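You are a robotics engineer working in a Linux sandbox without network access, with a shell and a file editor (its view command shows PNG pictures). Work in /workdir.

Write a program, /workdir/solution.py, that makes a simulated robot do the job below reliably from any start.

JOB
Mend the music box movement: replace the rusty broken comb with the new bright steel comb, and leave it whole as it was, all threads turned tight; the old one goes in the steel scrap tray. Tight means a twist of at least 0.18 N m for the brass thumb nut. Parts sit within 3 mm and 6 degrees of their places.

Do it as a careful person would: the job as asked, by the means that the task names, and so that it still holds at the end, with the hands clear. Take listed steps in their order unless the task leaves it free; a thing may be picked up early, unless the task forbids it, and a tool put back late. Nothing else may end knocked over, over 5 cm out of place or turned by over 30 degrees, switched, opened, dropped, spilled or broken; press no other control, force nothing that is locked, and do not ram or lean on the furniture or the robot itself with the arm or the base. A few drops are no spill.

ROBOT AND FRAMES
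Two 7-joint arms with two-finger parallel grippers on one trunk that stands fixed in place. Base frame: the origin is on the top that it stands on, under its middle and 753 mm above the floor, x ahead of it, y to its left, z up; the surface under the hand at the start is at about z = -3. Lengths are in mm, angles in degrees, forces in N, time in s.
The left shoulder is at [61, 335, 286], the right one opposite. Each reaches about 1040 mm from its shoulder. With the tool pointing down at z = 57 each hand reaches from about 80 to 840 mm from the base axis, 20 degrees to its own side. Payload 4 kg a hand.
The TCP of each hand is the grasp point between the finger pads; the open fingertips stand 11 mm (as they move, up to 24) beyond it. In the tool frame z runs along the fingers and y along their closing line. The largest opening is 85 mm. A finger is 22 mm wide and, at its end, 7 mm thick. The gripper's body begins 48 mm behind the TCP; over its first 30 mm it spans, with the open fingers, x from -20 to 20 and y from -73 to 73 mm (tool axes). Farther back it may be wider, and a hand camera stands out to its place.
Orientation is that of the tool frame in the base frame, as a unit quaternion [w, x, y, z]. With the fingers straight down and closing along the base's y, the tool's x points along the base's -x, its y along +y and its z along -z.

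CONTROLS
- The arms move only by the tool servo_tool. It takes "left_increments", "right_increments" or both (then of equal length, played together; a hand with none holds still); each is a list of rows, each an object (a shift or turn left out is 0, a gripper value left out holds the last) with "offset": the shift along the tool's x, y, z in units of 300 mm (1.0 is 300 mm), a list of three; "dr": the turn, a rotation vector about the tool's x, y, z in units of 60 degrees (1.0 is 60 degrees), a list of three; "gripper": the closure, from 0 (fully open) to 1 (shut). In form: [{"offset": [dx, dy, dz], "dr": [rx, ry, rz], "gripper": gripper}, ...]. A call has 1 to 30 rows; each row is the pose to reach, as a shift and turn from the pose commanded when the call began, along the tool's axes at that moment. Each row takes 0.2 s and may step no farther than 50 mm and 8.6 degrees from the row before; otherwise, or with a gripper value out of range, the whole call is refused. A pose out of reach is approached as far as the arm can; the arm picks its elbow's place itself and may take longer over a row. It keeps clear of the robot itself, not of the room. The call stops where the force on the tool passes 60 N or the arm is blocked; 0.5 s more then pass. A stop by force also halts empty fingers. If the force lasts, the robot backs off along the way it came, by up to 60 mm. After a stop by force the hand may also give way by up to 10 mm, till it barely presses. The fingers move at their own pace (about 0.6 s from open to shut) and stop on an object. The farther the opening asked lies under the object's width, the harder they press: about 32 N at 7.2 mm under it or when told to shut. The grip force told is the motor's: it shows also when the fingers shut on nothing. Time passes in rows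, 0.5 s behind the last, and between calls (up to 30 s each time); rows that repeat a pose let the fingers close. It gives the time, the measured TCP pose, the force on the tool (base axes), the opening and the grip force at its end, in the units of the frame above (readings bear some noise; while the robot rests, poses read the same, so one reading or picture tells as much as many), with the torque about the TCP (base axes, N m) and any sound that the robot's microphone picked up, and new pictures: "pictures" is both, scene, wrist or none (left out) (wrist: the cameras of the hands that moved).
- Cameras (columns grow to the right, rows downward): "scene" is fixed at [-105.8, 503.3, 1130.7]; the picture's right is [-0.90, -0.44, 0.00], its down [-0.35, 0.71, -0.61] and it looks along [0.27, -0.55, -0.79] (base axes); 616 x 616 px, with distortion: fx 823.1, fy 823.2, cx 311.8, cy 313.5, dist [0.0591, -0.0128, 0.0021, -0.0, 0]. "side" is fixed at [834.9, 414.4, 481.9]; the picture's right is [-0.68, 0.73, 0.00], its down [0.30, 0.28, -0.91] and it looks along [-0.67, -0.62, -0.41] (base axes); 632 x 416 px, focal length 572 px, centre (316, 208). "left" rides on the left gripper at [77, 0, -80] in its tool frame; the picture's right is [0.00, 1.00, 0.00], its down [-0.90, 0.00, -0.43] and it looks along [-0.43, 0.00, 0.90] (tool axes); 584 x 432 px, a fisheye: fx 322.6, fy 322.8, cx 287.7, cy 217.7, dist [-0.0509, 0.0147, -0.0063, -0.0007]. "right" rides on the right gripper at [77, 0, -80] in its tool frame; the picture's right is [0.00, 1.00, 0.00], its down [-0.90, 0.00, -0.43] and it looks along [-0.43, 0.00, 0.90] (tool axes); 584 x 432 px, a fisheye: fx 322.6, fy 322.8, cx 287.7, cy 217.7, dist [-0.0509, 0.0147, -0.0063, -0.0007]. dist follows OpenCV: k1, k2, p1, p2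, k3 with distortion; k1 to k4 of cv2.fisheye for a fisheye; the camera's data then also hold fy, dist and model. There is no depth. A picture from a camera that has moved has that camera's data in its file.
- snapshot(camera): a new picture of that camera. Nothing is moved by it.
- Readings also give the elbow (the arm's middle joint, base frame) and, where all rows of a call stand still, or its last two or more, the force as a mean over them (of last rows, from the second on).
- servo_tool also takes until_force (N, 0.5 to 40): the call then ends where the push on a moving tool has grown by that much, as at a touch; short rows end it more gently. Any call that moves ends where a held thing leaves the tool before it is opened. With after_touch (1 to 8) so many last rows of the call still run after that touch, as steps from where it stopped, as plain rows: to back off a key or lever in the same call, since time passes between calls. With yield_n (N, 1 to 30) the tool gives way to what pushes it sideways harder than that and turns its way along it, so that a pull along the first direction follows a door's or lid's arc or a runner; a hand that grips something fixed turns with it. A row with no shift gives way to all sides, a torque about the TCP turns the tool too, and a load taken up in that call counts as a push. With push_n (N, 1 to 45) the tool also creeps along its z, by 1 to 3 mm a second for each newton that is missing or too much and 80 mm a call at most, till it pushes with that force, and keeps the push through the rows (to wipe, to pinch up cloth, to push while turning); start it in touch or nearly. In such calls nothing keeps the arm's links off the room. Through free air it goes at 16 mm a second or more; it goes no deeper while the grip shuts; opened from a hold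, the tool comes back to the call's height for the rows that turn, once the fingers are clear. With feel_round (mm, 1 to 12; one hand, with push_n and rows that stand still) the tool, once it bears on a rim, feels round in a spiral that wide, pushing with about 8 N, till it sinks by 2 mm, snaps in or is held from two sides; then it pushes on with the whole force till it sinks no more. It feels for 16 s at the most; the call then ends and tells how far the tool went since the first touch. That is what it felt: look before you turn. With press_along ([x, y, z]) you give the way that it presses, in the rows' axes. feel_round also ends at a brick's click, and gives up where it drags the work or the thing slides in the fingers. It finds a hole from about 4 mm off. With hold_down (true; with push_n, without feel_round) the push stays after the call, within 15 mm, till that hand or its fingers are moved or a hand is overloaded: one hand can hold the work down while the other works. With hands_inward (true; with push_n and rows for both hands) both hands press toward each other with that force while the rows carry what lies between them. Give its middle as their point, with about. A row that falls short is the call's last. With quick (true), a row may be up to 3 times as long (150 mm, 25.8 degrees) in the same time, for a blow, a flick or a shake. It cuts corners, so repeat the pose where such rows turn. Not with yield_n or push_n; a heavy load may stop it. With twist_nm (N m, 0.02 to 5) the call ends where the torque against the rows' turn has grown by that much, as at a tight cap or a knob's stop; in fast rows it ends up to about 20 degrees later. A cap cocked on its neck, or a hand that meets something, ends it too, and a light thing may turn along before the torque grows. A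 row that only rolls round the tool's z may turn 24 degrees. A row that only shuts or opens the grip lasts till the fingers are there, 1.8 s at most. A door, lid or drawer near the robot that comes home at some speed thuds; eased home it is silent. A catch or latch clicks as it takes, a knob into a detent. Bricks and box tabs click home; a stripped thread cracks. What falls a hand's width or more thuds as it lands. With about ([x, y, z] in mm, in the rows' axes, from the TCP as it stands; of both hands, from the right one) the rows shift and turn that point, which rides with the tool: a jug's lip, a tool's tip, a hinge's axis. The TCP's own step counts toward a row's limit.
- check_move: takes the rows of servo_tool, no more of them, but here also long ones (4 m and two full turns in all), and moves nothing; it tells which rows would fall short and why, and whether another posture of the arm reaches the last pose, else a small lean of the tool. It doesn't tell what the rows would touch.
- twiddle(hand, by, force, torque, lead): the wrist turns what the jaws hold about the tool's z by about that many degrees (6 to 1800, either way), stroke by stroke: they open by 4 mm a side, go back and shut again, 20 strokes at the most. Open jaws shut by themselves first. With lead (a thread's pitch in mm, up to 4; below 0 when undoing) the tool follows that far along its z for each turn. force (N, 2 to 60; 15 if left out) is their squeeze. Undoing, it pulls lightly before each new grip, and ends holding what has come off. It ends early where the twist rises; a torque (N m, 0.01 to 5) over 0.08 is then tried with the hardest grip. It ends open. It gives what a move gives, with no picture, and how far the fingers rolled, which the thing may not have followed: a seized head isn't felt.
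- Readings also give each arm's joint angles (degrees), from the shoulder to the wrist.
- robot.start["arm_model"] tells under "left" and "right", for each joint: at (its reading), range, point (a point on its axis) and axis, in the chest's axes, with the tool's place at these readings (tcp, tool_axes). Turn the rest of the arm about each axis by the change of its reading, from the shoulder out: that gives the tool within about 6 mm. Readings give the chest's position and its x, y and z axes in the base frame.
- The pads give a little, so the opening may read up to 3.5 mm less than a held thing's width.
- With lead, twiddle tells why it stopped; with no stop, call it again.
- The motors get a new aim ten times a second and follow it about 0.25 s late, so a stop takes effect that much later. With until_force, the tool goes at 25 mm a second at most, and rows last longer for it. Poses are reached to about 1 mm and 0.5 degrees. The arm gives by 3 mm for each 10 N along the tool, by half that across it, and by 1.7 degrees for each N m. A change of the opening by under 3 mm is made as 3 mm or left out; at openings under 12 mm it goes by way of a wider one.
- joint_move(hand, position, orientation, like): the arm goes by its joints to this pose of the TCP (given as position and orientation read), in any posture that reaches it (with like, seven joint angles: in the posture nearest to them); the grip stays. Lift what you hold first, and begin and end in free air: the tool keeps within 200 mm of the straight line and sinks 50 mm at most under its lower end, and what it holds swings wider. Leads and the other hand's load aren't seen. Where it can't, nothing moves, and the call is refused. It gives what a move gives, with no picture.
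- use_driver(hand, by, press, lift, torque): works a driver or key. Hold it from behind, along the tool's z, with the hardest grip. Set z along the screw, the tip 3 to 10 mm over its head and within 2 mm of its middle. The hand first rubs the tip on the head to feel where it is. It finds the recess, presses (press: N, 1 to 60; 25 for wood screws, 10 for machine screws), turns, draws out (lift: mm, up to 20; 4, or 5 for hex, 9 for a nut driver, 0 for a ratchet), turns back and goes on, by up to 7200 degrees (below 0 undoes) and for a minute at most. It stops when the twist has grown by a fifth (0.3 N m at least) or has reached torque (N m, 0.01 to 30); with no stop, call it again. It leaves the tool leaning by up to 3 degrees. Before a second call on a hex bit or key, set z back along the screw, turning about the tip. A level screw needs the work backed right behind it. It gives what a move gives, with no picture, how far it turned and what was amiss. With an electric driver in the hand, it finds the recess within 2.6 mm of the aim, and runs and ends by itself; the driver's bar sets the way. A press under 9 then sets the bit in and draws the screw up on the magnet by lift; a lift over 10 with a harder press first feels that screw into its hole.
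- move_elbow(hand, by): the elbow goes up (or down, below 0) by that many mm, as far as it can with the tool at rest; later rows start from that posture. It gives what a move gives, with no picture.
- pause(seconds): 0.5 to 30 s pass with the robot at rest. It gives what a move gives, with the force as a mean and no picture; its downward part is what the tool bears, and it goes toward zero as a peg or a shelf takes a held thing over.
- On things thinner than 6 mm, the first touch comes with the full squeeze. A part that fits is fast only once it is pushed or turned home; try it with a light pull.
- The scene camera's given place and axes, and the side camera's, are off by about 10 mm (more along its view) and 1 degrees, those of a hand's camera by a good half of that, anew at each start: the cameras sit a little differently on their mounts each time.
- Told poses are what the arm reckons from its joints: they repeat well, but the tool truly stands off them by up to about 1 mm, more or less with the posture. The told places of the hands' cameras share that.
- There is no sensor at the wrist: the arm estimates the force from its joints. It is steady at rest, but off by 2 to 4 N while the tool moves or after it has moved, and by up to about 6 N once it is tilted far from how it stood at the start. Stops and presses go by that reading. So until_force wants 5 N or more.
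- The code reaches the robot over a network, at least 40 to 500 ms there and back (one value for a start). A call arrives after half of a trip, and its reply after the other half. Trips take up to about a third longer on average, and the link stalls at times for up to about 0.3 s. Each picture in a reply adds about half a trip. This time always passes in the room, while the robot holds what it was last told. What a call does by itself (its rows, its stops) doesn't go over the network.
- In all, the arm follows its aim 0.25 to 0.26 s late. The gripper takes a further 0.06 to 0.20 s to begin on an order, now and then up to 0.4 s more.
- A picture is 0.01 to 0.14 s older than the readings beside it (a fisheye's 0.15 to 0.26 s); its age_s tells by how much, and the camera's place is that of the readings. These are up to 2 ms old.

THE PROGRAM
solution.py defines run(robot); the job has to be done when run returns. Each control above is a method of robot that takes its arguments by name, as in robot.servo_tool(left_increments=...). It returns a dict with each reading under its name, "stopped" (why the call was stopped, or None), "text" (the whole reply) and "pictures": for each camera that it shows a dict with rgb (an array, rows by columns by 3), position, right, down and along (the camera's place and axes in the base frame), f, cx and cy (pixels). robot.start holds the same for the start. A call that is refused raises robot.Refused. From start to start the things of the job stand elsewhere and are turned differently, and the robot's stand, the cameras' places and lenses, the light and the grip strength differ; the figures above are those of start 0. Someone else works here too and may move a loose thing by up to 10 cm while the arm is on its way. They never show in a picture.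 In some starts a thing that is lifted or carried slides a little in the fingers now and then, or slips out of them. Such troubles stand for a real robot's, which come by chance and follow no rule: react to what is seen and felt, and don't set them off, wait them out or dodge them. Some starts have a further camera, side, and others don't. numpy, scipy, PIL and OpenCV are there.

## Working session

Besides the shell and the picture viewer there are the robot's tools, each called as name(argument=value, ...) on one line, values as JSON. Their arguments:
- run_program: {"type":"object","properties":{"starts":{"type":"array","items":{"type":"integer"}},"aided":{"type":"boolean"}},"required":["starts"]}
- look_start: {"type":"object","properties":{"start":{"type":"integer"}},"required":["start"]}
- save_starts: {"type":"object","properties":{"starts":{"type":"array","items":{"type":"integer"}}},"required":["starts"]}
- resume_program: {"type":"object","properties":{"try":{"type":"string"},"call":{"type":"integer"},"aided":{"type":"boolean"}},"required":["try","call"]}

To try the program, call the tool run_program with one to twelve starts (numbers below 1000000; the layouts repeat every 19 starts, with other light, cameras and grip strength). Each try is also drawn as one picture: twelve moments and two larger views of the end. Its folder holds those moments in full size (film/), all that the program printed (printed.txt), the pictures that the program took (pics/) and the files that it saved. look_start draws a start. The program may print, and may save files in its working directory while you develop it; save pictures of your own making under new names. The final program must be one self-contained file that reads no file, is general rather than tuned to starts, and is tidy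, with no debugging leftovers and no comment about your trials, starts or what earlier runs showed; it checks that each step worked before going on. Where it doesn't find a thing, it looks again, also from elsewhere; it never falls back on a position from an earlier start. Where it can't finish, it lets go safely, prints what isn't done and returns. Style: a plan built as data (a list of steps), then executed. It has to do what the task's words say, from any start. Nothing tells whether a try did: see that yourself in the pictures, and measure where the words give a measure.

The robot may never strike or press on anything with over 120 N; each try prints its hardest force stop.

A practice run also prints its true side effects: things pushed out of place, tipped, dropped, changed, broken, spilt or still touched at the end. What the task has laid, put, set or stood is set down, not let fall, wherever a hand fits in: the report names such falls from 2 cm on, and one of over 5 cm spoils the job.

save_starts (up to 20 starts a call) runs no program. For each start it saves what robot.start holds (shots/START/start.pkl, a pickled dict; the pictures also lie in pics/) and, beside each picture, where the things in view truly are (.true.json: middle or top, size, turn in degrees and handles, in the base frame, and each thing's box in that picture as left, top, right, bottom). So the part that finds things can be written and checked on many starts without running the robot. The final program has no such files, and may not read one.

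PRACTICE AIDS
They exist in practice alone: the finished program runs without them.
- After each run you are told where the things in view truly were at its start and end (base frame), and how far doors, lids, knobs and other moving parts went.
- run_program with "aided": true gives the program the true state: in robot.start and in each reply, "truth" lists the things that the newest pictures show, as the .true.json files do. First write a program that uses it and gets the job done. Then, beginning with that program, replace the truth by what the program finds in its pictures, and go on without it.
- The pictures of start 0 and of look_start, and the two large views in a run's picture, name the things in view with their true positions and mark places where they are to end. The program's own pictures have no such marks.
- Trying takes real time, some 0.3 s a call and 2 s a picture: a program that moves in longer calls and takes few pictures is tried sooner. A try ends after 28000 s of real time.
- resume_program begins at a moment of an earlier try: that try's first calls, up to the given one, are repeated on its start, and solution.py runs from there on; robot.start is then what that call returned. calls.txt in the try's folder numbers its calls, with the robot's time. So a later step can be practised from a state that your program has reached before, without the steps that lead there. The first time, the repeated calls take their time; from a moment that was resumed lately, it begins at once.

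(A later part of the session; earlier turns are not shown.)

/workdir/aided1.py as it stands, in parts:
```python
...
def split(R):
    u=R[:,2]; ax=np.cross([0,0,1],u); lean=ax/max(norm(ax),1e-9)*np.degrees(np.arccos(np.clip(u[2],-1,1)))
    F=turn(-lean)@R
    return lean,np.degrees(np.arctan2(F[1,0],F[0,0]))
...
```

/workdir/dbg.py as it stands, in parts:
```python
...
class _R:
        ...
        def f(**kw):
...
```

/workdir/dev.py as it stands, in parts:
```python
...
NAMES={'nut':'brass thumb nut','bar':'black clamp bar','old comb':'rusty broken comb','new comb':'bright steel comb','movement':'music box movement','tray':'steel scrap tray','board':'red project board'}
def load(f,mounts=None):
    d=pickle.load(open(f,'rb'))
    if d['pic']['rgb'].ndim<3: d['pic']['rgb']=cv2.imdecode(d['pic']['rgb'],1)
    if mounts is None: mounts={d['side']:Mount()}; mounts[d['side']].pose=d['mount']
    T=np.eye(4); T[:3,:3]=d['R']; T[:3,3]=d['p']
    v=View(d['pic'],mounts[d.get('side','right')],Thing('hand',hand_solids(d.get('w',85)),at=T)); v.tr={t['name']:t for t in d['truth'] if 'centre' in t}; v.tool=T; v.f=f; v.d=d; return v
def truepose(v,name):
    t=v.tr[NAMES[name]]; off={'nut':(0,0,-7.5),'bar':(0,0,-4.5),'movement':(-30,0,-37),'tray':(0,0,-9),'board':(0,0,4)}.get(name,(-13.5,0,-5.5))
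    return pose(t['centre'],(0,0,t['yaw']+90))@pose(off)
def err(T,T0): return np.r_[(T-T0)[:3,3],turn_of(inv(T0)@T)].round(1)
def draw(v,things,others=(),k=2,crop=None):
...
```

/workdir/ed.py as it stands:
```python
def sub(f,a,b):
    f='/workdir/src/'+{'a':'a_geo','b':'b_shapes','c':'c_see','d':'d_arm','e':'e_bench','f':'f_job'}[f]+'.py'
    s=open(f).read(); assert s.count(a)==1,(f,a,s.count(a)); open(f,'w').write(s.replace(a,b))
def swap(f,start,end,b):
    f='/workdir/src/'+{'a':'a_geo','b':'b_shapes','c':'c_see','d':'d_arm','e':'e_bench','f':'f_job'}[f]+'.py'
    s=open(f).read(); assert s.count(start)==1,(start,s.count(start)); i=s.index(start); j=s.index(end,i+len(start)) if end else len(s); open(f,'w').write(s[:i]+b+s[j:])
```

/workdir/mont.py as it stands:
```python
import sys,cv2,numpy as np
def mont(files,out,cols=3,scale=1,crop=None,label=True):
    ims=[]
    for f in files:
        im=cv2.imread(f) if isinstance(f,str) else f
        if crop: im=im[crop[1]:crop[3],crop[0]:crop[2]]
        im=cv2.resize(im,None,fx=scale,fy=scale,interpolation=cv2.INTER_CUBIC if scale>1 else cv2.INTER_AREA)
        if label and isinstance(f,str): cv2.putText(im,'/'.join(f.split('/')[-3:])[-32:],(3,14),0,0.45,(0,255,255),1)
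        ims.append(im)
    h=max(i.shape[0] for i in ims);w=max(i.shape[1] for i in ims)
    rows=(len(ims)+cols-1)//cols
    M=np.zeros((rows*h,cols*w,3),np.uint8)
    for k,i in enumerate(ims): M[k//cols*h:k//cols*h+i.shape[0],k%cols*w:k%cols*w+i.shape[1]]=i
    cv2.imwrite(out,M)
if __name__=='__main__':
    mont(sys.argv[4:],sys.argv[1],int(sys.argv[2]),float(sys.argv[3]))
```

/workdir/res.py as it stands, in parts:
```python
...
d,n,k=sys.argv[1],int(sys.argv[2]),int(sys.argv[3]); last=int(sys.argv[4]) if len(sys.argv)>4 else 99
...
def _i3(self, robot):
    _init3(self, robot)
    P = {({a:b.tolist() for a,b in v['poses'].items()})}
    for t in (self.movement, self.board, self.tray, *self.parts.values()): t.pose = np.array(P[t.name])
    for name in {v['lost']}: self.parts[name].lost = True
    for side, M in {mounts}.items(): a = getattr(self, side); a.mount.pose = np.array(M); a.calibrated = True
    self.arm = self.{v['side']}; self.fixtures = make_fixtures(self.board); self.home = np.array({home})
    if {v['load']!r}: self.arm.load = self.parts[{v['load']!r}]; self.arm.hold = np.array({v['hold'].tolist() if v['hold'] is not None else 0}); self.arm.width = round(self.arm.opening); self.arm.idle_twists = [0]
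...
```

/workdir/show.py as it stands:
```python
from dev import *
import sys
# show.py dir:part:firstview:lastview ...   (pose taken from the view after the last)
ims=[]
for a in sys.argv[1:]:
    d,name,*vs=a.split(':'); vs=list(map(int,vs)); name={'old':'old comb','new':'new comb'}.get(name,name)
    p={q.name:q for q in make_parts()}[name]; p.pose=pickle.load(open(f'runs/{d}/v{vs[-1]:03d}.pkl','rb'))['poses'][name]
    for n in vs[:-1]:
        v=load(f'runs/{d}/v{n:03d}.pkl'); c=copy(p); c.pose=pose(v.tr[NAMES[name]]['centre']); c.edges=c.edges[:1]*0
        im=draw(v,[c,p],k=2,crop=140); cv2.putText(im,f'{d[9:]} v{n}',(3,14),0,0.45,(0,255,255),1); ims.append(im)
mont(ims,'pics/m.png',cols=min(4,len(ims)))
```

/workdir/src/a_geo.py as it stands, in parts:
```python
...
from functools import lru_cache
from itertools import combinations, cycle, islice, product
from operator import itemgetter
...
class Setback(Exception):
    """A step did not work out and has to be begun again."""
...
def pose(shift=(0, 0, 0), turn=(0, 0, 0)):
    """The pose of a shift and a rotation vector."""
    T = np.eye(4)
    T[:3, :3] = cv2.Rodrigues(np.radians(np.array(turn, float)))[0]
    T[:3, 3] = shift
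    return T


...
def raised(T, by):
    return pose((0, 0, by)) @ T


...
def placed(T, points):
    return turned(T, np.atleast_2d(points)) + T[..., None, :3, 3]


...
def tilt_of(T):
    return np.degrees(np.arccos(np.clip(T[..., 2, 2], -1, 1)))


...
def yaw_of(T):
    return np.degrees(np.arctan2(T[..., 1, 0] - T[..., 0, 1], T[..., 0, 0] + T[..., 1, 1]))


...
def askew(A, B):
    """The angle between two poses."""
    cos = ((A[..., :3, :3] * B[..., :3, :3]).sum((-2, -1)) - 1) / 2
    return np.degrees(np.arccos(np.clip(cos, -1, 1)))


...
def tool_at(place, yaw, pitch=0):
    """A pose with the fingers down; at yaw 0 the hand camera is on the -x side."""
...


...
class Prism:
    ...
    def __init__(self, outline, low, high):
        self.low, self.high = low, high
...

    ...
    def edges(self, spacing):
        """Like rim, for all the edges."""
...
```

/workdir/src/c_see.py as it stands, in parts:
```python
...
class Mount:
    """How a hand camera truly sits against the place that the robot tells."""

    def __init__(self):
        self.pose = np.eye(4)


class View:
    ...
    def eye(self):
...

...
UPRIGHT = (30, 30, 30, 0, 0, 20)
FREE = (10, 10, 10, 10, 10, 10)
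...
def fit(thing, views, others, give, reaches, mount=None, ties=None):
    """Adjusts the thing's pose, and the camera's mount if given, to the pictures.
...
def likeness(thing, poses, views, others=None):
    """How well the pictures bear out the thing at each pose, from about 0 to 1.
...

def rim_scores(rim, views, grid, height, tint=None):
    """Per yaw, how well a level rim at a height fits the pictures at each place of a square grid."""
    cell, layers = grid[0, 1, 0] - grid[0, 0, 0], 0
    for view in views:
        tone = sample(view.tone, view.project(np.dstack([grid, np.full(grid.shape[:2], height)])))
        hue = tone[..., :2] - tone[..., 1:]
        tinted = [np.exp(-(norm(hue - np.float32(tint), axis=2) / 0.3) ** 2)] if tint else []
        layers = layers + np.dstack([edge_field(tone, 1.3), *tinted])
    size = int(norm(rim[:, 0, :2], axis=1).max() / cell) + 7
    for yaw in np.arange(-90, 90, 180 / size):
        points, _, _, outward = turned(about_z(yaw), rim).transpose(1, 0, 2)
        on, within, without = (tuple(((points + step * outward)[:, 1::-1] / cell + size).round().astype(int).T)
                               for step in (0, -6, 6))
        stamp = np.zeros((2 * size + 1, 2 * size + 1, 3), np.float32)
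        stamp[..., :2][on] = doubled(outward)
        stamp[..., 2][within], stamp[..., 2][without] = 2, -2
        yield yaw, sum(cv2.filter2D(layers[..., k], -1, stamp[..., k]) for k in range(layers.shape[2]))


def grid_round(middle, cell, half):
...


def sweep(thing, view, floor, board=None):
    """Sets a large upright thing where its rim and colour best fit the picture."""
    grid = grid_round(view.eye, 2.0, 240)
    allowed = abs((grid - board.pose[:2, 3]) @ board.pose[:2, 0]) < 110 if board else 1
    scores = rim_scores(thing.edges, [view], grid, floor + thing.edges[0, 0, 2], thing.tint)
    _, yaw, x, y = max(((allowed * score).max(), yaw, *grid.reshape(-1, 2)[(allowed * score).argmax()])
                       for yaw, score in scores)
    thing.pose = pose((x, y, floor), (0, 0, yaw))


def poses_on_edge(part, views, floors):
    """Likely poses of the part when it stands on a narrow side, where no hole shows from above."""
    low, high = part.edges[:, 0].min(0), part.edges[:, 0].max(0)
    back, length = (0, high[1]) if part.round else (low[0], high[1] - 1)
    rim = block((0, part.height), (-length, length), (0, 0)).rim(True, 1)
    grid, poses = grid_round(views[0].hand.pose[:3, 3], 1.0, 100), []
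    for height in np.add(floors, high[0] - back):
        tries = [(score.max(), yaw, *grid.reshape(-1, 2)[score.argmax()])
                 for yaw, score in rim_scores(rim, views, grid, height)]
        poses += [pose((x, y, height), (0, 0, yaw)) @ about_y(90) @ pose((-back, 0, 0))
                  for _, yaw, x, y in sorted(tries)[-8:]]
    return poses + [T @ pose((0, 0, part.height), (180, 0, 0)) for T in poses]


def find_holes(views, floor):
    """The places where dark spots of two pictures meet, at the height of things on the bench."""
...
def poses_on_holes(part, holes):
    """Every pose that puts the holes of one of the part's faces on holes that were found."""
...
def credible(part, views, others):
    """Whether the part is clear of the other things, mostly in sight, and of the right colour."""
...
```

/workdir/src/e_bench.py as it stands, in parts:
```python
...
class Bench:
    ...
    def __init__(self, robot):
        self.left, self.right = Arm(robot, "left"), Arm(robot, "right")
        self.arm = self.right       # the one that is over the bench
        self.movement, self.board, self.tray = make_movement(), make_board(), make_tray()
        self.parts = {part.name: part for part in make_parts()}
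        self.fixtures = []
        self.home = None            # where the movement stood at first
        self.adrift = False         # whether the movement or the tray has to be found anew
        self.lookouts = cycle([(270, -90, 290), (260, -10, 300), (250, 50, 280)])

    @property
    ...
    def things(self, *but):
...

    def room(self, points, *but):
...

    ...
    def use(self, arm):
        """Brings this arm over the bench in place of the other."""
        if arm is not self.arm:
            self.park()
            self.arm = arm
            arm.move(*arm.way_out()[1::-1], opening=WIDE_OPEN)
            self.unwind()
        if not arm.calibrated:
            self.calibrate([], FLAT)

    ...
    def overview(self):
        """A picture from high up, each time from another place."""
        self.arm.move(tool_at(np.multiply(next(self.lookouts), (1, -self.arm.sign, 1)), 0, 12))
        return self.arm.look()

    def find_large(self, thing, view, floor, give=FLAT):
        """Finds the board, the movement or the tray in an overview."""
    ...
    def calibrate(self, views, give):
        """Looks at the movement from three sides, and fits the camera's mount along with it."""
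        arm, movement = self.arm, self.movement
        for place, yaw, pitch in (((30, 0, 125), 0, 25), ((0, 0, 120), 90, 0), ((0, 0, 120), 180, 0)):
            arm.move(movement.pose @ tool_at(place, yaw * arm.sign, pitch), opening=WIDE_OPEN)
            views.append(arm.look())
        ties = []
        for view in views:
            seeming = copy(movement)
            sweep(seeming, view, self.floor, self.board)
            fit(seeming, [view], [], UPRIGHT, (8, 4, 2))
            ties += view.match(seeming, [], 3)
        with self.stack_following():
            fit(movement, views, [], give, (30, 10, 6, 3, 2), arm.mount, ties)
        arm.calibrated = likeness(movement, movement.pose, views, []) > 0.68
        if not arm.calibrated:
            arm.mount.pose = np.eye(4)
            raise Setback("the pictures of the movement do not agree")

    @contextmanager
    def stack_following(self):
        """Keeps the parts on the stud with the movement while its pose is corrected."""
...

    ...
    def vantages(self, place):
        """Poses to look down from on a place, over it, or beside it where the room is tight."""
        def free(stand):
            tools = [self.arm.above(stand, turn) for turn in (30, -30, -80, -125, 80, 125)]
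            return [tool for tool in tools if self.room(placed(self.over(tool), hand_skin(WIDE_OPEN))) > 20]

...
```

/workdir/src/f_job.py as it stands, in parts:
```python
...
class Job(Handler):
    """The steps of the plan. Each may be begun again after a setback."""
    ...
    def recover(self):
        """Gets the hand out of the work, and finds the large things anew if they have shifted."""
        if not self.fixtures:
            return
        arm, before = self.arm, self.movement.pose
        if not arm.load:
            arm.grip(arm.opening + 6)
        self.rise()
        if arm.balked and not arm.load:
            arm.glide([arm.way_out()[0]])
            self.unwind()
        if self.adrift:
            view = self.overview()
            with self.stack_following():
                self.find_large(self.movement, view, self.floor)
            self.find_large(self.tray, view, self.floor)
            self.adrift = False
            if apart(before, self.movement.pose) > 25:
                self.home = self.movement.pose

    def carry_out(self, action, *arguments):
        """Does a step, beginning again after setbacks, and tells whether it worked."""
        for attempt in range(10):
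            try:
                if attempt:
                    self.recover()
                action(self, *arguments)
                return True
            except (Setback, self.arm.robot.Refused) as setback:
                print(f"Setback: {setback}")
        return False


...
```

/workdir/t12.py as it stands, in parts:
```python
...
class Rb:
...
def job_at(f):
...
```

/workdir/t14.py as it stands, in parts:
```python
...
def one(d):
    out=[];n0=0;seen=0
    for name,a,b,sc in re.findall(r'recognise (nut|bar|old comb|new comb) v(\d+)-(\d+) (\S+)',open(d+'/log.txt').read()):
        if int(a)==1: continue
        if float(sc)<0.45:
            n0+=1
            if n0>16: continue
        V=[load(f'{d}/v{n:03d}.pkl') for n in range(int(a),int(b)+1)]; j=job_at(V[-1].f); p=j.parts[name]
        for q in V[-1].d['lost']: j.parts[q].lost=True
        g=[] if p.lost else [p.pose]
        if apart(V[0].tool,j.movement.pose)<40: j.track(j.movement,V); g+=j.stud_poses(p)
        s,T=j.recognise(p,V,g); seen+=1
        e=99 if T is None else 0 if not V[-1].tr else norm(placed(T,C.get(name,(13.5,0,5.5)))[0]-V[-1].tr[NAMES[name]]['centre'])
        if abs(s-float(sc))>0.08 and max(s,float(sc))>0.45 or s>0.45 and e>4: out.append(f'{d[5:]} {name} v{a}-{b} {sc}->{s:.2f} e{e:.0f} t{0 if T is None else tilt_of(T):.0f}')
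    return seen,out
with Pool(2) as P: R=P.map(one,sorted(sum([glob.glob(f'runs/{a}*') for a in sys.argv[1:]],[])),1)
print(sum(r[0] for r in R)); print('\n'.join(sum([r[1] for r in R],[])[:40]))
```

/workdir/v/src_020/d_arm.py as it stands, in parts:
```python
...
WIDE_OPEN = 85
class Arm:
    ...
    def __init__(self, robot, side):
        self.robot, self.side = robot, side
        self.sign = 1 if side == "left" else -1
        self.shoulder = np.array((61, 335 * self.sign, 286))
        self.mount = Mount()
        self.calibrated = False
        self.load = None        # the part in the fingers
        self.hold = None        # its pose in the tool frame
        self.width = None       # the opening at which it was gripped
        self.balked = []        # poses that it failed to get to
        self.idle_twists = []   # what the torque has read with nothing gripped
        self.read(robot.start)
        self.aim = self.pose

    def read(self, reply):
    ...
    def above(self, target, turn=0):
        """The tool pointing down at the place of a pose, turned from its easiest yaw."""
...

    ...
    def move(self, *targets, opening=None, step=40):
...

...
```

View /workdir/pics/m.png

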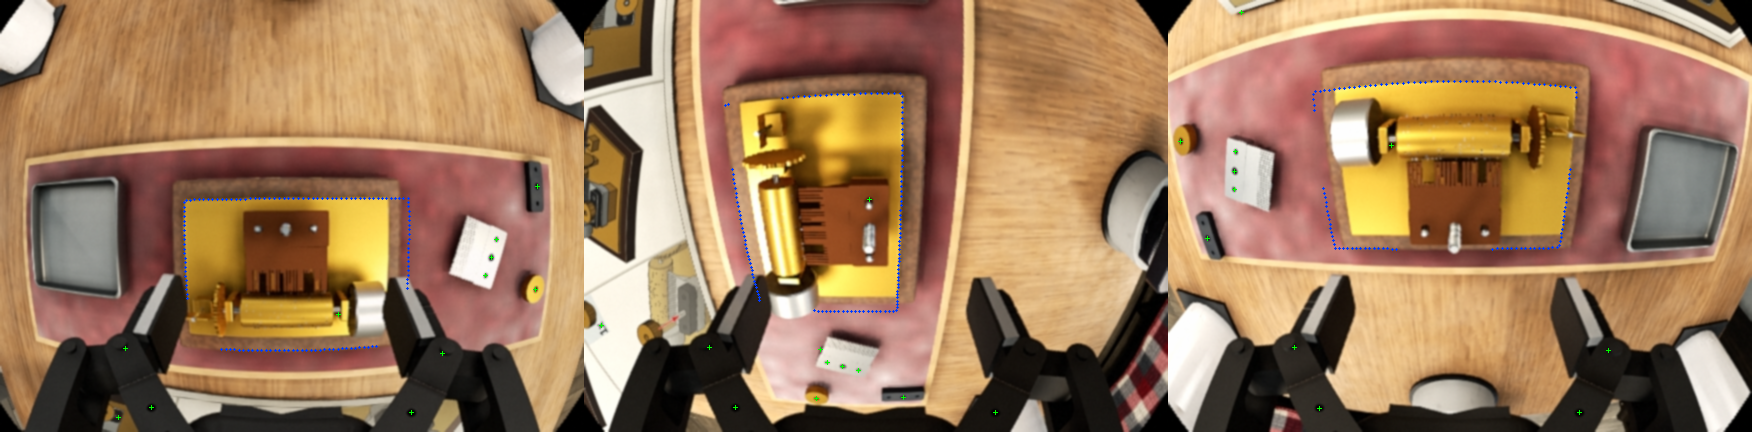

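```bash
cd /workdir && python - <<'E'
from ed import *
swap('c','def sweep(thing, view, floor, board=None):','def poses_on_edge','''def sweep(thing, view, floor, board=None):
    """Sets a large upright thing where its rim and colour best fit the picture.

    Till the camera's mount is known, the thing may seem to stand higher or lower than it does.
    """
    grid, tries = grid_round(view.eye, 2.0, 240), []
    allowed = abs((grid - board.pose[:2, 3]) @ board.pose[:2, 0]) < 110 if board else 1
    for z in [floor] if view.mount.known else floor + np.linspace(-30, 30, 7):
        tries += [((allowed * score).max(), yaw, (*grid.reshape(-1, 2)[(allowed * score).argmax()], z))
                  for yaw, score in rim_scores(thing.edges, [view], grid, z + thing.edges[0, 0, 2], thing.tint)]
    _, yaw, place = max(tries)
    thing.pose = pose(place, (0, 0, yaw))


''')
sub('c','''    def __init__(self):
        self.pose = np.eye(4)
''','''    def __init__(self):
        self.pose, self.known = np.eye(4), False
''')
sub('d','        self.calibrated = False\n','')
sub('e','''        if not arm.calibrated:
            self.calibrate''','''        if not arm.mount.known:
            self.calibrate''')
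sub('e','''        arm.calibrated = likeness(movement, movement.pose, views, []) > 0.68
        if not arm.calibrated:
            arm.mount.pose = np.eye(4)
            raise Setback("the pictures of the movement do not agree")
''','''XX''')
sub('e','''        with self.stack_following():
            fit(movement, views, [], give, (30, 10, 6, 3, 2), arm.mount, ties)
XX''','''        seeming = copy(movement)
        fit(seeming, views, [], give, (30, 10, 6, 3, 2), arm.mount, ties)
        arm.mount.known = likeness(seeming, seeming.pose, views, []) > 0.68
        if not arm.mount.known:
            arm.mount.pose = np.eye(4)
            raise Setback("the pictures of the movement do not agree")
        with self.stack_following():
            movement.pose = seeming.pose
''')
E
sed -i 's/a.calibrated = True/a.mount.known = True/' res.py; sed -i "s/mounts\[d\['side'\]\].pose=d\['mount'\]/&; mounts[d['side']].known=True/" dev.py
cat > t21.py <<'E'
# calibration under large mount errors
from t12 import *
import sys,re
from multiprocessing import Pool
cv2.setNumThreads(1)
def one(d):
    rng=np.random.default_rng(sum(map(ord,d))); out=d[5:].replace('start','')
    ref=pickle.load(open(f'{d}/v005.pkl','rb')); M0=ref['mount']
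    for sz in (-1,1):
        M={'right':Mount()}; V=[load(f'{d}/v{k:03d}.pkl',M) for k in (1,2,3,4)]
        true=pose((*rng.choice((-10,10),2),24*sz),rng.choice((-1,1),3))
        for v in V: v.told=v.told@M0@inv(true)
        j=Job(Rb()); a=j.arm; a.mount=M['right']; it=iter(V[1:]); a.move=lambda *x,**k:0; a.look=lambda:next(it); t0=time.time()
        try:
            for t in (j.board,j.movement): j.find_large(t,V[0],0,UPRIGHT)
            l=[likeness(t,t.pose,V[:1],[]) for t in (j.board,j.movement)]
            j.calibrate(V[:1],UPRIGHT); out+=f' | {np.array(l)} {err(a.mount.pose,true)[:3]} L{likeness(j.movement,j.movement.pose,V,[]):.2f} {time.time()-t0:.0f}s'
        except Setback as e: out+=f' | {e}'
    return out
with Pool(2) as P: print('\n'.join(P.map(one,sorted(sum([glob.glob(f'runs/{a}*') for a in sys.argv[1:]],[])),1)))
E
timeout 560 python t21.py 022_
```

```text
022_294 | [0.88 0.84] [ 0.1 -0.9  1.6] L0.83 69s | [0.86 0.82] [-0.1 -0.6  1.5] L0.83 59s
022_296 | [0.94 0.88] [-1. -1.  2.] L0.87 67s | [0.94 0.88] [-2.2 -2.1  2.1] L0.87 60s
022_297 | [0.93 0.83] [ 0.1 -0.6 -1. ] L0.83 61s | [0.93 0.83] [-0.  -0.6 -1.2] L0.83 63s
022_298 | [0.9  0.88] [-0.3 -0.4  1.1] L0.84 60s | [0.9  0.88] [-1.1 -1.4  1. ] L0.85 64s
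022_299 | [0.86 0.86] [ 0.2 -0.3 -0.2] L0.87 65s | [0.87 0.86] [ 0.1 -1.1 -0.2] L0.87 66s
022_300 | [0.88 0.86] [ 0.8 -0.   1.1] L0.87 68s | [0.87 0.87] [ 0.6 -0.3  0.9] L0.87 65s
022_301 | [0.94 0.88] [-0.8 -0.8  0. ] L0.87 61s | [0.93 0.88] [-0.6 -0.7 -0.1] L0.87 60s
022_302 | [0.85 0.82] [-1.7 -1.4  1.3] L0.86 62s | [0.86 0.82] [-1.5 -1.1  1.3] L0.86 63s
```

```bash
cd /workdir && python - <<'E'
from ed import *
sub('c','def rim_scores(rim, views, grid, height, tint=None):','def rim_scores(rim, views, grid, height, tint=None, yaws=(-90, 90)):')
sub('c','np.arange(-90, 90, 180 / size)','np.arange(*yaws, 180 / size)')
sub('c','def sweep(thing, view, floor, board=None):','def sweep(thing, view, floor, board=None, yaws=(-90, 90)):')
sub('c','''        tries += [((allowed * score).max(), yaw, (*grid.reshape(-1, 2)[(allowed * score).argmax()], z))
                  for yaw, score in rim_scores(thing.edges, [view], grid, z + thing.edges[0, 0, 2], thing.tint)]
''','''        for yaw, score in rim_scores(thing.edges, [view], grid, z + thing.edges[0, 0, 2], thing.tint, yaws):
            score *= allowed
            tries.append((score.max(), yaw, (*grid.reshape(-1, 2)[score.argmax()], z)))
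''')
sub('e','sweep(seeming, view, self.floor, self.board)','sweep(seeming, view, self.floor, self.board, yaw_of(movement.pose) + np.array((-3.5, 4)))')
sub('e','        self.lookouts = cycle([(270, -90, 290), (260, -10, 300), (250, 50, 280)])\n','        self.variant = 0            # 0 to 2: after a setback things are looked at from other places\n')
sub('e','''        """A picture from high up, each time from another place."""
        self.arm.move(tool_at(np.multiply(next(self.lookouts), (1, -self.arm.sign, 1)), 0, 12))
''','''        x, y, z = ((270, 90, 290), (260, 10, 300), (250, -50, 280))[self.variant]
        self.arm.move(tool_at((x, y * self.arm.sign, z), 0, 12))
''')
sub('e','arm.move(movement.pose @ tool_at(place, yaw * arm.sign, pitch), opening=WIDE_OPEN)','''tool = movement.pose @ tool_at(place, yaw * arm.sign, pitch)
            arm.move(raised(tool, 15 * self.variant), opening=WIDE_OPEN)''')
sub('e','self.arm.above(stand, turn) for turn in (30, -30, -80, -125, 80, 125)]','self.arm.above(stand, turn) for turn in turns]')
sub('e','''        def free(stand):''','''        turns = np.array((30, -30, -80, -125, 80, 125)) * (1, -0.8, 0.6)[self.variant]

        def free(stand):''')
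sub('a','combinations, cycle, islice','combinations, islice')
sub('f','''        for attempt in range(10):
''','''        for attempt in range(10):
            self.variant = attempt % 3
''')
E
timeout 500 python t21.py 020_start20; L=runs/022_start299/log.txt; n=$(grep -n 'does not go over' $L | head -1 | cut -d: -f1); sed -n "$((n-26)),$((n+45))p" $L | grep -v -E 'look|settle miss' | sed -E 's/ J \[[^]]*\]//; s/the (right|left) tool went since the//; s/ Tz \S+//' | cut -c1-150
```

```text
020_205 | [0.88 0.86] [-2.6 -2.4  2.2] L0.87 38s | [0.88 0.86] [-2.3 -1.9  2.1] L0.87 40s
020_208 | [0.89 0.85] [ 0.3 -0.4 -1.1] L0.87 38s | [0.89 0.84] [-0.4 -0.9 -1. ] L0.87 39s
020_209 | [0.94 0.85] [0.9 0.3 0.5] L0.87 38s | [0.95 0.85] [-0.7 -1.   0.6] L0.87 38s
 476.1    . r #285 [182.9  48.4  30.1] y-21 t21 F [-0.6 -1.6  1.3] w 64.0 g0 until_force 
 477.6    . r #286 [183.4  48.   29.7] y-21 t21 F [-0.7 -1.3  0. ] w 52.1 g41 
 482.6    . r #287 [230.8  33.9 115. ] y-118 t8 F [-0.9  1.1  1. ] w 52.1 g42 
 484.9    . r #288 [261.8  24.4 117.5] y179 t0 F [-1.1  0.8 -1.7] w 52.1 g42 
 484.9 check_hold [-0.5  0.  24.7] p0.0 new comb at[274.9  24.   98.3] y-1 t0 ERR[-1.1  0.  -3.7] y180 (t168)
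 484.9 check_hold v70 [ 0.5  0.  24.6] p0.0 new comb at[275.8  24.   98.5] y-1 t0 ERR[-0.2 -0.  -3.5] y180 (t168) L0.44 (0s)
 484.9 track movement at[292.1  24.1  45. ] y0 t0 ERR[0.1 0.1 0. ] y-1 (t0) L0.89 (0s)
 486.1    . r #290 [261.1  24.8 110.8] y-179 t0 F [-0.5 -0.6 -1.1] w 52.1 g42 
 486.9    . r #291 [261.   24.7 111. ] y-180 t0 F [-0.7 -0.1 -1. ] w 52.1 g42 
 487.7    . r #292 [261.5  23.4 110.6] y-180 t0 F [-0.6  0.4 -1.7] w 52.1 g41 
 488.5    . r #293 [261.5  23.5 110.6] y-180 t0 F [-0.7  0.4 -1.7] w 52.1 g42 
 490.1    . r #294 [262.3  24.  105.7] y-180 t0 F [-1.  -0.4  0.7] w 52.1 g41 until_force 
 491.3    . r #295 [262.3  23.9 105.7] y-180 t0 F [-1.3  0.1  0.2] w 52.1 g42 until_force 
 495.8    . r #296 [260.7  23.7  98.2] y-180 t0 F [1.2 0.  2.6] w 52.1 g42 feel_round  first touch: [-1.4, -0.3, -7.5] | stopped in row 3 (right hand)
 496.9    . r #297 [260.7  23.7  98.2] y-180 t0 F [1.1 0.  2.4] w 52.1 g41 until_force 
 504.3    . r #298 [260.4  24.5  97.6] y-180 t1 F [ 2.9 -0.1  0.2] w 52.1 g42 feel_round  first touch: [-0.3, 0.7, -0.6] | stopped in row 3 (right han
 505.5    . r #299 [260.4  24.6  97.6] y-180 t1 F [ 2.6 -1.3  0.9] w 52.1 g42 until_force 
 506.9    . r #300 [259.1  23.8 107.6] y-180 t1 F [-1.2 -0.7 -2.3] w 52.1 g42 
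 508.3    . r #302 [259.3  23.7 115.4] y-180 t1 F [ 1.1  0.9 -3.2] w 52.1 g41 
 508.3 SETBACK in slip_on the new comb does not go over the stud
 509.5    . r #304 [259.5  24.1 133.2] y-180 t1 F [-1.7  0.4 -4.3] w 52.1 g41 
 509.5    . check every row is in reach
 509.5 choose new comb hold [ 0.5  0.  24.6] p0.0 w52 goal [ 0.  0. 40.] t0 (0s)
 511.9    . r #306 [260.2  23.1 116.9] y-180 t0 F [-3.   1.6 -1.4] w 52.1 g42 
 511.9 check_hold [ 0.5  0.  24.6] p0.0 new comb at[274.2  23.   97.8] y0 t0 ERR[-0.8  0.  -3.2] y-180 (t169)
 511.9 check_hold v73 [ 0.7  0.  24.8] p2.8 new comb at[274.6  23.   96.9] y0 t3 ERR[-0.4 -0.  -4.1] y-180 (t169) L0.56 (0s)
 511.9 track movement at[291.4  24.1  45. ] y0 t0 ERR[0.4 0.1 0. ] y0 (t0) L0.89 (0s)
 513.0    . r #308 [258.3  23.2 110.7] y-180 t3 F [-0.9 -0.9 -1.7] w 52.1 g41 
 513.8    . r #309 [259.3  23.7 110.6] y-180 t3 F [-1.6  0.1 -1.4] w 52.1 g42 
 514.6    . r #310 [259.2  23.6 110.5] y-180 t3 F [-1.6  0.2 -1.3] w 52.1 g42 
 515.4    . r #311 [259.2  24.5 111.4] y-180 t3 F [-1.9  0.6 -1.4] w 52.1 g42 
 517.1    . r #312 [258.4  24.  104.5] y-180 t3 F [-2.4 -1.3  0.4] w 52.1 g42 until_force 
 518.8    . r #313 [258.9  24.1  99.1] y-180 t3 F [-1.3 -1.   2.3] w 52.1 g42 until_force 
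 519.9    . r #314 [258.9  24.1  99.1] y-180 t3 F [-0.8 -1.1  2.4] w 52.1 g42 until_force 
 527.9    . r #315 [251.7  23.8  99. ] y180 t3 F [-1.3 -7.   5.1] w 52.1 g42 feel_round  first touch: [-7.2, -0.3, -0.1]
 529.1    . r #316 [251.8  23.9  98.9] y180 t3 F [-0.4 -4.3  0.6] w 52.1 g42 until_force 
 539.5    . r #317 [244.7  26.8  98.7] y180 t3 F [-3.8 -5.5  7.8] w 52.1 g42 feel_round  first touch: [-6.9, 2.7, -0.1]
 540.7    . r #318 [244.9  26.9  98.6] y180 t2 F [-2.9 -2.4  2.4] w 52.1 g42 until_force 
 542.1    . r #319 [246.   28.  105.6] y180 t3 F [ -1.1  -1.7 -10.5] w 52.1 g41 
 543.5    . r #321 [246.1  27.9 115.5] y180 t3 F [-0.1 -0.7 -9.9] w 52.1 g42 
 544.9    . r #323 [246.2  28.7 120.2] y180 t3 F [-2.   0.2 -1.4] w 52.1 g41 until_force 
 544.9 release new comb at[261.7  28.6 101. ] y-0 t0 ERR[-0.3  0.6 -1. ] y-179 (t175) h87.4
 546.3    . r #324 [246.2  28.7 119.9] y180 t3 F [-0.3  0.9  1.2] w 64.0 g0 
 546.3 SETBACK in draw_off the new comb does not come off the stud
 547.5    . r #325 [246.2  28.7 119.9] y180 t3 F [-0.2  0.9  1.2] w 69.9 g0 
 548.5    . r #326 [246.2  28.2 131.8] y180 t3 F [ 0.4  1.4 -0.6] w 69.9 g0 
 552.7    . r #327 [195.5  81.2 129.4] y-58 t0 F [0.4 0.7 1.7] w 85.3 g0 
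 556.3    . r #329 [195.4  81.5 129.8] y-168 t0 F [-1.4  0.5 -0.4] w 85.3 g0 
 556.3 track movement at[274.   26.6  45. ] y-4 t0 ERR[0.  0.6 0. ] y0 (t0) L0.84 (1s)
 556.3 recognise new comb v76-77 0.76 new comb at[271.9  16.7  51.6] y176 t59 ERR[-0.1  0.7  0.6] y0 (t58) (0s)
 561.0    . r #331 [284.1  15.5 116.9] y-72 t0 F [ 0.3 -0.9  1.6] w 85.3 g0 
 563.3    . r #333 [284.   15.6 116.7] y-133 t0 F [-1.5 -2.1  0.2] w 85.3 g0 
 563.3 recognise new comb v78-79 0.78 new comb at[273.   16.4  52.2] y176 t59 ERR[1.  0.4 1.2] y0 (t58) (0s)
 565.2    . r #335 [283.9  15.5 131.9] y-132 t0 F [-1.   1.3 -1.7] w 85.3 g0 
```

```bash
cd /workdir && python - <<'E'
s=open('t14.py').read()
s=s.replace("""        if abs(s-float(sc))""","""        t=V[-1].tr.get(NAMES[name]); tt=t and t.get('tilt',0); fl=T is not None and t and name!='bar' and abs(tilt_of(T)-tt)>25
        if fl and s>0.45 or abs(s-float(sc))""").replace("tilt_of(T):.0f}')","tilt_of(T):.0f} true t{tt}')")
open('t14.py','w').write(s)
E
python t14.py 022_; grep -E 'recognise new' runs/022_start299/log.txt | awk '$1>400 && $1<480' | cut -c1-140; grep -E 'recognise bar' runs/022_start300/log.txt | awk '$5>0.3' | cut -c1-140 | head; grep -E 'check_hold.* nut' runs/022_start299/log.txt runs/022_start302/log.txt runs/022_start296/log.txt -h | cut -c1-140
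```

```text
215
022_start299 new comb v66-67 0.71->0.71 e4 t21 true t170
022_start300 bar v34-36 0.63->0.63 e83 t88 true t90
022_start300 bar v104-106 0.62->0.62 e76 t89 true t90
022_start300 new comb v175-176 0.87->0.87 e4 t9 true t9
022_start302 nut v69-71 0.46->0.46 e168 t41 true t90
022_start302 nut v75-80 0.49->0.49 e191 t134 true t90
022_start302 nut v95-96 0.50->0.50 e60 t36 true t90
 415.2 recognise new comb v56-57 0.82 new comb at[195.2 222.2  14.5] y-157 t0 ERR[1.2 0.2 1.5] y-0 (t0) (0s)
 437.0 recognise new comb v60-61 0.78 new comb at[173.9  69.3   3.8] y-11 t0 ERR[-0.1  0.3 -1.2] y0 (t0) (0s)
 443.5 recognise new comb v62-63 0.77 new comb at[174.6  69.7   4.7] y-11 t0 ERR[ 0.6  0.7 -0.3] y-0 (t0) (0s)
 466.9 recognise new comb v66-67 0.71 new comb at[178.4  51.1   7.7] y158 t21 ERR[ 2.4  0.1 -3.3] y178 (t170) (0s)
 286.3 recognise bar v34-36 0.63 bar at[273.9  52.8  22.3] y64 t88 ERR[ 35.9  62.8 -39.7] y56 (t90) (1s)
 697.8 recognise bar v104-106 0.62 bar at[268.1  53.1  33.1] y86 t89 ERR[ 30.1  63.1 -28.9] y78 (t90) (1s)
 943.4 recognise bar v147-150 0.59 bar at[236.6 -10.7  62.7] y8 t89 ERR[-1.4 -0.7  0.7] y0 (t90) (0s)
 953.3 recognise bar v151-152 0.65 bar at[236.9 -10.5  60.4] y6 t89 ERR[-1.1 -0.5 -1.6] y-2 (t90) (0s)
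 992.4 recognise bar v155-156 0.86 bar at[293.4 175.3   4.3] y-125 t0 ERR[-1.6 -0.7 -1.7] y-1 (t180) (0s)
1255.1 recognise bar v186-187 0.85 bar at[293.3 174.7   3.1] y-125 t0 ERR[-1.7 -1.3 -2.9] y-1 (t180) (0s)
1284.0 recognise bar v190-192 0.85 bar at[246.3  55.3  26.9] y-27 t19 ERR[-0.7 -0.7 -1.1] y-179 (t18) (0s)
1292.7 recognise bar v193-194 0.87 bar at[245.6  55.3  26.7] y-27 t18 ERR[-1.4 -0.7 -1.3] y-179 (t18) (0s)
1323.8 recognise bar v198-199 0.65 bar at[217.  -20.6  55.8] y-5 t0 ERR[-1.  -0.6 -1.2] y179 (t0) (0s)
 717.8 check_hold [ 0.2  0.  29.4] p0.0 nut at[242.6  28.5  99.8] y-65 t0 ERR[-1.4  2.5 -2.2] y-157 (t16)
 717.8 SETBACK in check_hold the nut has slid in the fingers
 748.1 check_hold [ 0.2  0.  26.7] p0.0 nut at[243.7  28.  100.4] y-65 t0 ERR[-1.3  2.   0.4] y-160 (t16)
 748.1 SETBACK in check_hold the nut has slid in the fingers
 779.7 check_hold [-0.2  0.  27.4] p0.0 nut at[243.8  27.9  99.2] y-65 t0 ERR[-1.2  2.9 -0.8] y-160 (t15)
 779.7 SETBACK in check_hold the nut has slid in the fingers
 808.2 check_hold [ 0.4  0.  26.7] p0.0 nut at[243.8  28.5  98.4] y-65 t0 ERR[-0.2  0.5  1.4] y-159 (t17)
 808.2 SETBACK in check_hold the nut has slid in the fingers
 838.2 check_hold [-0.5  0.  25.2] p0.0 nut at[243.6  28.2  98.8] y-125 t0 ERR[-0.4  0.2  0.8] y172 (t0)
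 838.2 check_hold v122 [-0.4  0.  25.3] p0.0 nut at[243.6  28.2  98.7] y-125 t0 ERR[-0.4  0.2  0.7] y172 (t0) L0.79 (0s)
 855.2 check_hold [-0.2  0.  29.1] p0.0 nut at[245.8 -53.2  93.4] y-70 t0 ERR[-0.2  0.8 -0.6] y-148 (t17)
 855.2 SETBACK in check_hold the nut has slid in the fingers
 894.9 check_hold [ 0.1  0.  25.3] p0.0 nut at[244.6 -52.9  94. ] y50 t0 ERR[-0.4 -0.9  0. ] y14 (t1)
 894.9 check_hold v112 [-0.7  0.  25. ] p0.0 nut at[244.5 -52.   94.3] y50 t0 ERR[-0.5 -0.   0.3] y14 (t1) L0.64 (0s)
 504.7 check_hold [ 0.7  0.  25.3] p0.0 nut at[204.1 -13.   95.9] y77 t0 ERR[ 0.1 -1.   1.9] y36 (t14)
 504.7 SETBACK in check_hold the nut has slid in the fingers
 535.6 check_hold [ 0.4  0.  24.3] p0.0 nut at[203.3 -13.7  95.5] y137 t0 ERR[ 0.3 -0.7  1.5] y78 (t0)
 535.6 check_hold v76 [ 1.   0.  24.8] p0.0 nut at[203.3 -13.1  95. ] y137 t0 ERR[ 0.3 -0.1  1. ] y78 (t0) L0.69 (0s)
```

```bash
cd /workdir && awk '$1>695 && $1<750' runs/022_start299/log.txt | grep -v -E 'settle miss|check every' | sed -E 's/ J \[[^]]*\]//; s/ Tz \S+//; s/ F \[[^]]*\]//' | grep -E -v 'w (38|37|85|84)\.[0-9] g0 $' | cut -c1-130; grep -E 'recognise nut|choose nut' runs/022_start302/log.txt | awk '$1>450 && ($5>0.3 || $2=="choose")' | cut -c1-130 | head -14; python show.py 022_start299:new:66:67:68:69:68 022_start300:bar:34:35:36:37 022_start302:nut:69:72
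```

```text
 695.8    . look 97
 695.8 track movement at[273.5  25.9  45. ] y-5 t0 ERR[-0.5 -1.1  0. ] y-1 (t0) L0.88 (0s)
 695.8 recognise bar v96-97 0.69 bar at[243.6  28.6  64.3] y-6 t0 ERR[-1.4  0.6  1.3] y-2 (t0) (0s)
 695.8 carry_out ==== put_on ('nut',) #414
 700.4    . look 98
 702.7    . look 99
 702.7 recognise nut v98-99 0.91 nut at[320.7 166.3  13.9] y-65 t17 ERR[-1.3  1.3 -1.1] y-163 (t0) (0s)
 702.7 choose nut hold [ 0.  -0.  29.1] p0.0 w26 goal [ 0.  0. 66.] t0 (0s)
 706.3    . look 100
 709.8    . look 101
 712.0    . l #429 [323.  162.7  35.5] y115 t16 w 38.3 g0 until_force 
 713.2    . l #430 [323.  162.6  35.3] y115 t16 w 25.1 g42 
 717.8    . l #431 [242.6  28.7 121.7] y115 t0 w 25.1 g42 
 717.8    . look 102
 717.8 check_hold [ 0.2  0.  29.4] p0.0 nut at[242.6  28.5  99.8] y-65 t0 ERR[-1.4  2.5 -2.2] y-157 (t16)
 717.8 SETBACK in check_hold the nut has slid in the fingers
 719.1    . l #433 [243.   28.8 137.2] y115 t0 w 25.1 g42 
 719.1 choose nut hold [ 4.6  0.  27.1] p-15.2 w26 goal [ 64.9 143.4   0. ] t0 (0s)
 724.2    . l #435 [322.6 163.5  45.6] y120 t15 w 25.1 g42 
 726.8    . l #436 [322.4 163.3  35.1] y120 t15 w 25.1 g42 until_force 
 726.8 release nut at[321.1 165.7  15.2] y-60 t0 ERR[-0.9  0.7  0.2] y-156 (t1) h-0.3
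 731.9    . look 103
 734.2    . look 104
 734.2 recognise nut v103-104 0.91 nut at[320.8 165.8  16.3] y-52 t16 ERR[-1.2  0.8  1.3] y-148 (t0) (0s)
 734.2 choose nut hold [ 0.  -0.  27.1] p0.0 w26 goal [ 0.  0. 66.] t0 (0s)
 738.0    . look 105
 740.0    . look 106
 742.2    . l #450 [324.  162.   34.9] y128 t16 w 37.5 g0 until_force 
 743.3    . l #451 [323.8 162.   34.9] y128 t16 w 25.1 g42 
 748.1    . l #452 [243.7  28.3 119.6] y115 t0 w 25.1 g42 
 748.1    . look 107
 748.1 check_hold [ 0.2  0.  26.7] p0.0 nut at[243.7  28.  100.4] y-65 t0 ERR[-1.3  2.   0.4] y-160 (t16)
 748.1 SETBACK in check_hold the nut has slid in the fingers
 749.4    . l #454 [244.4  28.8 134.5] y115 t0 w 25.1 g42 
 749.4 choose nut hold [ 4.3  0.  26.6] p-15.2 w26 goal [ 64.9 143.4   0. ] t0 (0s)
 584.1 recognise nut v65-66 0.85 nut at[313.4  99.4  10.6] y-90 t0 ERR[-0.6  0.4  1.6] y-71 (t0) (0s)
 584.1 choose nut hold [-0.   0.  25.1] p-0.0 w26 goal [ 0. -0. 66.] t0 (0s)
 618.0 recognise nut v69-71 0.46 nut at[ 239.9 -180.7   42.2] y-100 t41 ERR[ -17.1 -166.7    4.2] y-8 (t90) (1s)
 669.4 recognise nut v75-80 0.49 nut at[ 362.1 -172.7   51.7] y169 t134 ERR[ 105.1 -158.7   13.7] y-99 (t90) (4s)
 689.7 recognise nut v81-84 0.36 nut at[ 229.2 -263.3   11.4] y43 t23 ERR[ -27.8 -249.3  -26.6] y135 (t90) (1s)
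 698.9 recognise nut v81-85 0.37 nut at[ 227.5 -262.8   10.4] y22 t26 ERR[ -29.5 -248.8  -27.6] y114 (t90) (1s)
 716.2 recognise nut v87-89 0.64 nut at[255.4 -14.6  39.3] y90 t89 ERR[-1.6 -0.6  1.3] y-178 (t90) (0s)
 726.6 recognise nut v90-91 0.63 nut at[256.3 -14.   38.5] y89 t90 ERR[-0.7 -0.   0.5] y-179 (t90) (0s)
 730.0 recognise nut v90-92 0.53 nut at[256.2 -14.   38.8] y88 t90 ERR[-0.8  0.   0.8] y180 (t90) (1s)
 733.8 recognise nut v90-93 0.53 nut at[256.2 -14.   38.8] y88 t90 ERR[-0.8  0.   0.8] y-180 (t90) (1s)
 743.1 recognise nut v90-94 0.50 nut at[256.2 -14.   38.7] y88 t90 ERR[-0.8  0.   0.7] y-180 (t90) (2s)
 788.1 recognise nut v95-96 0.50 nut at[298.1 -23.7  43.5] y-90 t36 ERR[ 55.1 -22.7   5.5] y2 (t90) (0s)
 791.4 recognise nut v95-97 0.58 nut at[243.3  -0.7  38.1] y89 t90 ERR[0.3 0.3 0.1] y-179 (t90) (0s)
 794.8 recognise nut v95-98 0.56 nut at[243.3  -1.2  38.5] y90 t90 ERR[ 0.3 -0.2  0.5] y-178 (t90) (1s)
```

View /workdir/pics/m.png

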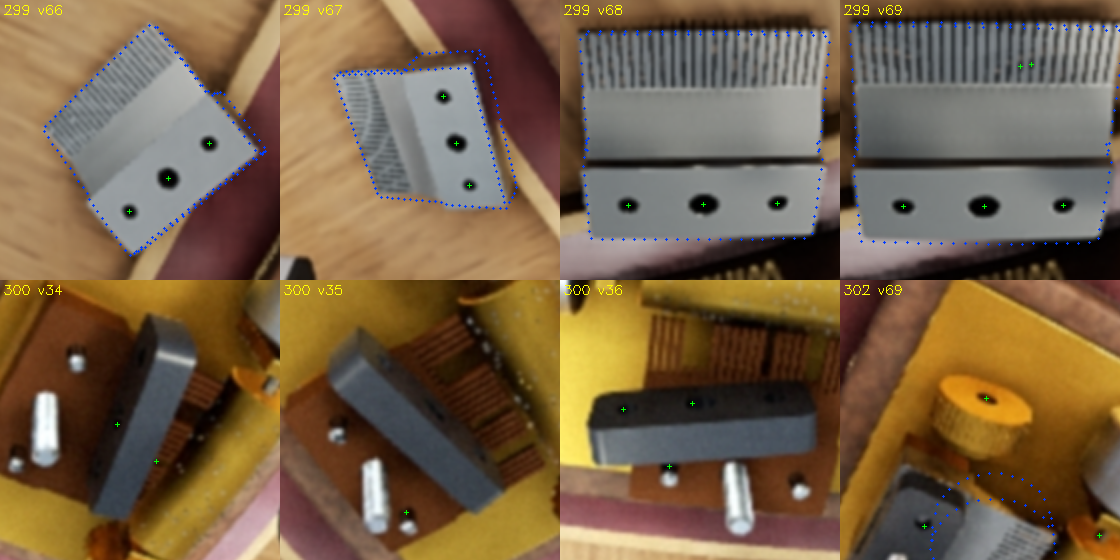

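```bash
cd /workdir && cat > t22.py <<'E'
from t12 import *
import sys
C={'nut':(0,0,7.5),'bar':(0,0,4.5)}; ims=[]
for a in sys.argv[1:]:
    d,name,a,b=a.split(':'); name={'old':'old comb','new':'new comb'}.get(name,name); print(d,name,a,b)
    V=[load(f'runs/{d}/v{n:03d}.pkl') for n in range(int(a),int(b)+1)]; j=job_at(V[-1].f); p=j.parts[name]
    for q in V[-1].d['lost']: j.parts[q].lost=True
    O=j.things(p); poses=poses_on_holes(p,np.reshape([h for h in find_holes(V,j.floor) if j.room(h,p,j.movement,j.board,j.tray)>2],(-1,3))); rough=likeness(p,poses,V); F=[]
    for k in range(12):
        if not len(rough) or rough.max()<=-1: break
        p.pose=poses[rough.argmax()]; r=rough.max(); t0=tilt_of(p.pose); rough[(norm((poses-p.pose)[:,:3,3],axis=1)<4)&(askew(poses,p.pose)<24)]=-1
        fit(p,V,O,FREE,(4,2.5,1.5)); L=likeness(p,p.pose,V,O); F.append((L,p.pose))
        if L>0.45: print('  %d r%.2f t%.0f->%.0f L%.2f cred %d e%s'%(k,r,t0,tilt_of(p.pose),L,credible(p,V,O),placed(p.pose,C.get(name,(13.5,0,5.5)))[0]-V[-1].tr[NAMES[name]]['centre']))
    if name=='nut':
        p.pose=truepose(V[-1],name); fit(p,V,O,UPRIGHT,(6,4,2.5,1.5)); print('  flat',likeness(p,p.pose,V,O),p.pose[2,3]-j.floor); F=[(2,p.pose),max(F,key=itemgetter(0))]
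    for L,p.pose in sorted(F,key=lambda f:-f[0])[:2]: ims+=[draw(v,[p],k=4 if name=='nut' else 2,crop=130) for v in V[:2]]
mont(ims,'pics/m.png',cols=4)
E
grep -E 'recognise nut' runs/022_start296/log.txt | tail -5 | cut -c1-120; python t22.py 022_start299:nut:98:99 022_start299:new:66:67 019_start103:old:71:72
```

```text
 226.4 recognise nut v26-27 0.88 nut at[219.3 231.9  13. ] y53 t8 ERR[ 0.3 -0.1  2. ] y58 (t0) (0s)
 490.6 recognise nut v67-68 0.90 nut at[218.9 231.2  13.2] y32 t13 ERR[-0.1 -0.8  2.2] y37 (t0) (0s)
 522.2 recognise nut v72-73 0.85 nut at[240.5 145.5  11.2] y119 t0 ERR[ 0.5 -0.5  0.2] y79 (t0) (0s)
 546.0 recognise nut v77-78 0.71 nut at[203.6 -12.7  77.6] y90 t0 ERR[0.6 0.3 0.6] y29 (t0) (0s)
 734.5 recognise nut v98-99 0.71 nut at[203.4 -13.6  71.5] y-90 t0 ERR[-0.6 -0.6  0.5] y-122 (t0) (0s)
022_start299 nut 98 99
  0 r0.82 t0->7 L0.90 cred 1 e[-1.04  0.02 -0.87]
  1 r0.80 t15->8 L0.90 cred 1 e[-0.68  0.36 -1.02]
  2 r0.79 t15->14 L0.90 cred 1 e[-1.54  0.69 -0.5 ]
  3 r0.78 t15->8 L0.90 cred 1 e[-1.36 -0.35 -0.72]
  4 r0.77 t30->18 L0.90 cred 1 e[-2.23  0.66 -0.3 ]
  5 r0.76 t15->3 L0.89 cred 1 e[-0.22 -0.45 -0.23]
  6 r0.76 t30->19 L0.90 cred 1 e[-1.91  1.09 -0.13]
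  7 r0.74 t30->17 L0.91 cred 1 e[-1.34  1.34 -1.07]
  8 r0.74 t15->4 L0.89 cred 1 e[-0.75 -0.37 -0.65]
  9 r0.71 t30->20 L0.87 cred 1 e[-2.93 -0.44 -0.4 ]
  10 r0.69 t30->21 L0.86 cred 1 e[-3.04 -0.58 -0.3 ]
  11 r0.68 t45->23 L0.89 cred 1 e[-2.79  1.07 -0.77]
  flat 0.8852493858078547 -0.868891928613996
022_start299 new comb 66 67
  0 r0.64 t24->21 L0.71 cred 1 e[ 2.44  0.14 -3.3 ]
  1 r0.62 t175->170 L0.68 cred 1 e[ 0.7   0.39 -0.6 ]
  2 r0.46 t4->8 L0.49 cred 1 e[0.44 0.55 0.09]
  3 r0.44 t167->172 L0.48 cred 1 e[25.56 -8.94  3.55]
  6 r0.34 t160->173 L0.48 cred 1 e[25.43 -8.86  3.11]
  10 r0.26 t136->166 L0.59 cred 1 e[ 1.34  0.21 -1.69]
  11 r0.25 t48->28 L0.58 cred 1 e[ 3.74 -0.41 -4.09]
019_start103 old comb 71 72
  0 r0.70 t176->179 L0.75 cred 1 e[ 0.65 -0.07 -1.19]
  1 r0.67 t8->11 L0.71 cred 1 e[-0.48 -0.3  -4.2 ]
  2 r0.63 t176->178 L0.78 cred 1 e[-25.94  -3.65  -1.75]
  3 r0.53 t8->6 L0.48 cred 1 e[-25.47  -3.36  -3.06]
  4 r0.49 t16->6 L0.58 cred 1 e[ 1.03 -0.35  0.83]
  6 r0.43 t32->20 L0.71 cred 1 e[-2.04 -0.17 -5.77]
  8 r0.41 t152->172 L0.77 cred 1 e[-0.35  0.22 -3.94]
  9 r0.40 t144->163 L0.68 cred 1 e[-23.83  -2.97  -5.74]
  11 r0.36 t152->179 L0.59 cred 1 e[-26.2   -3.66  -0.95]
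```

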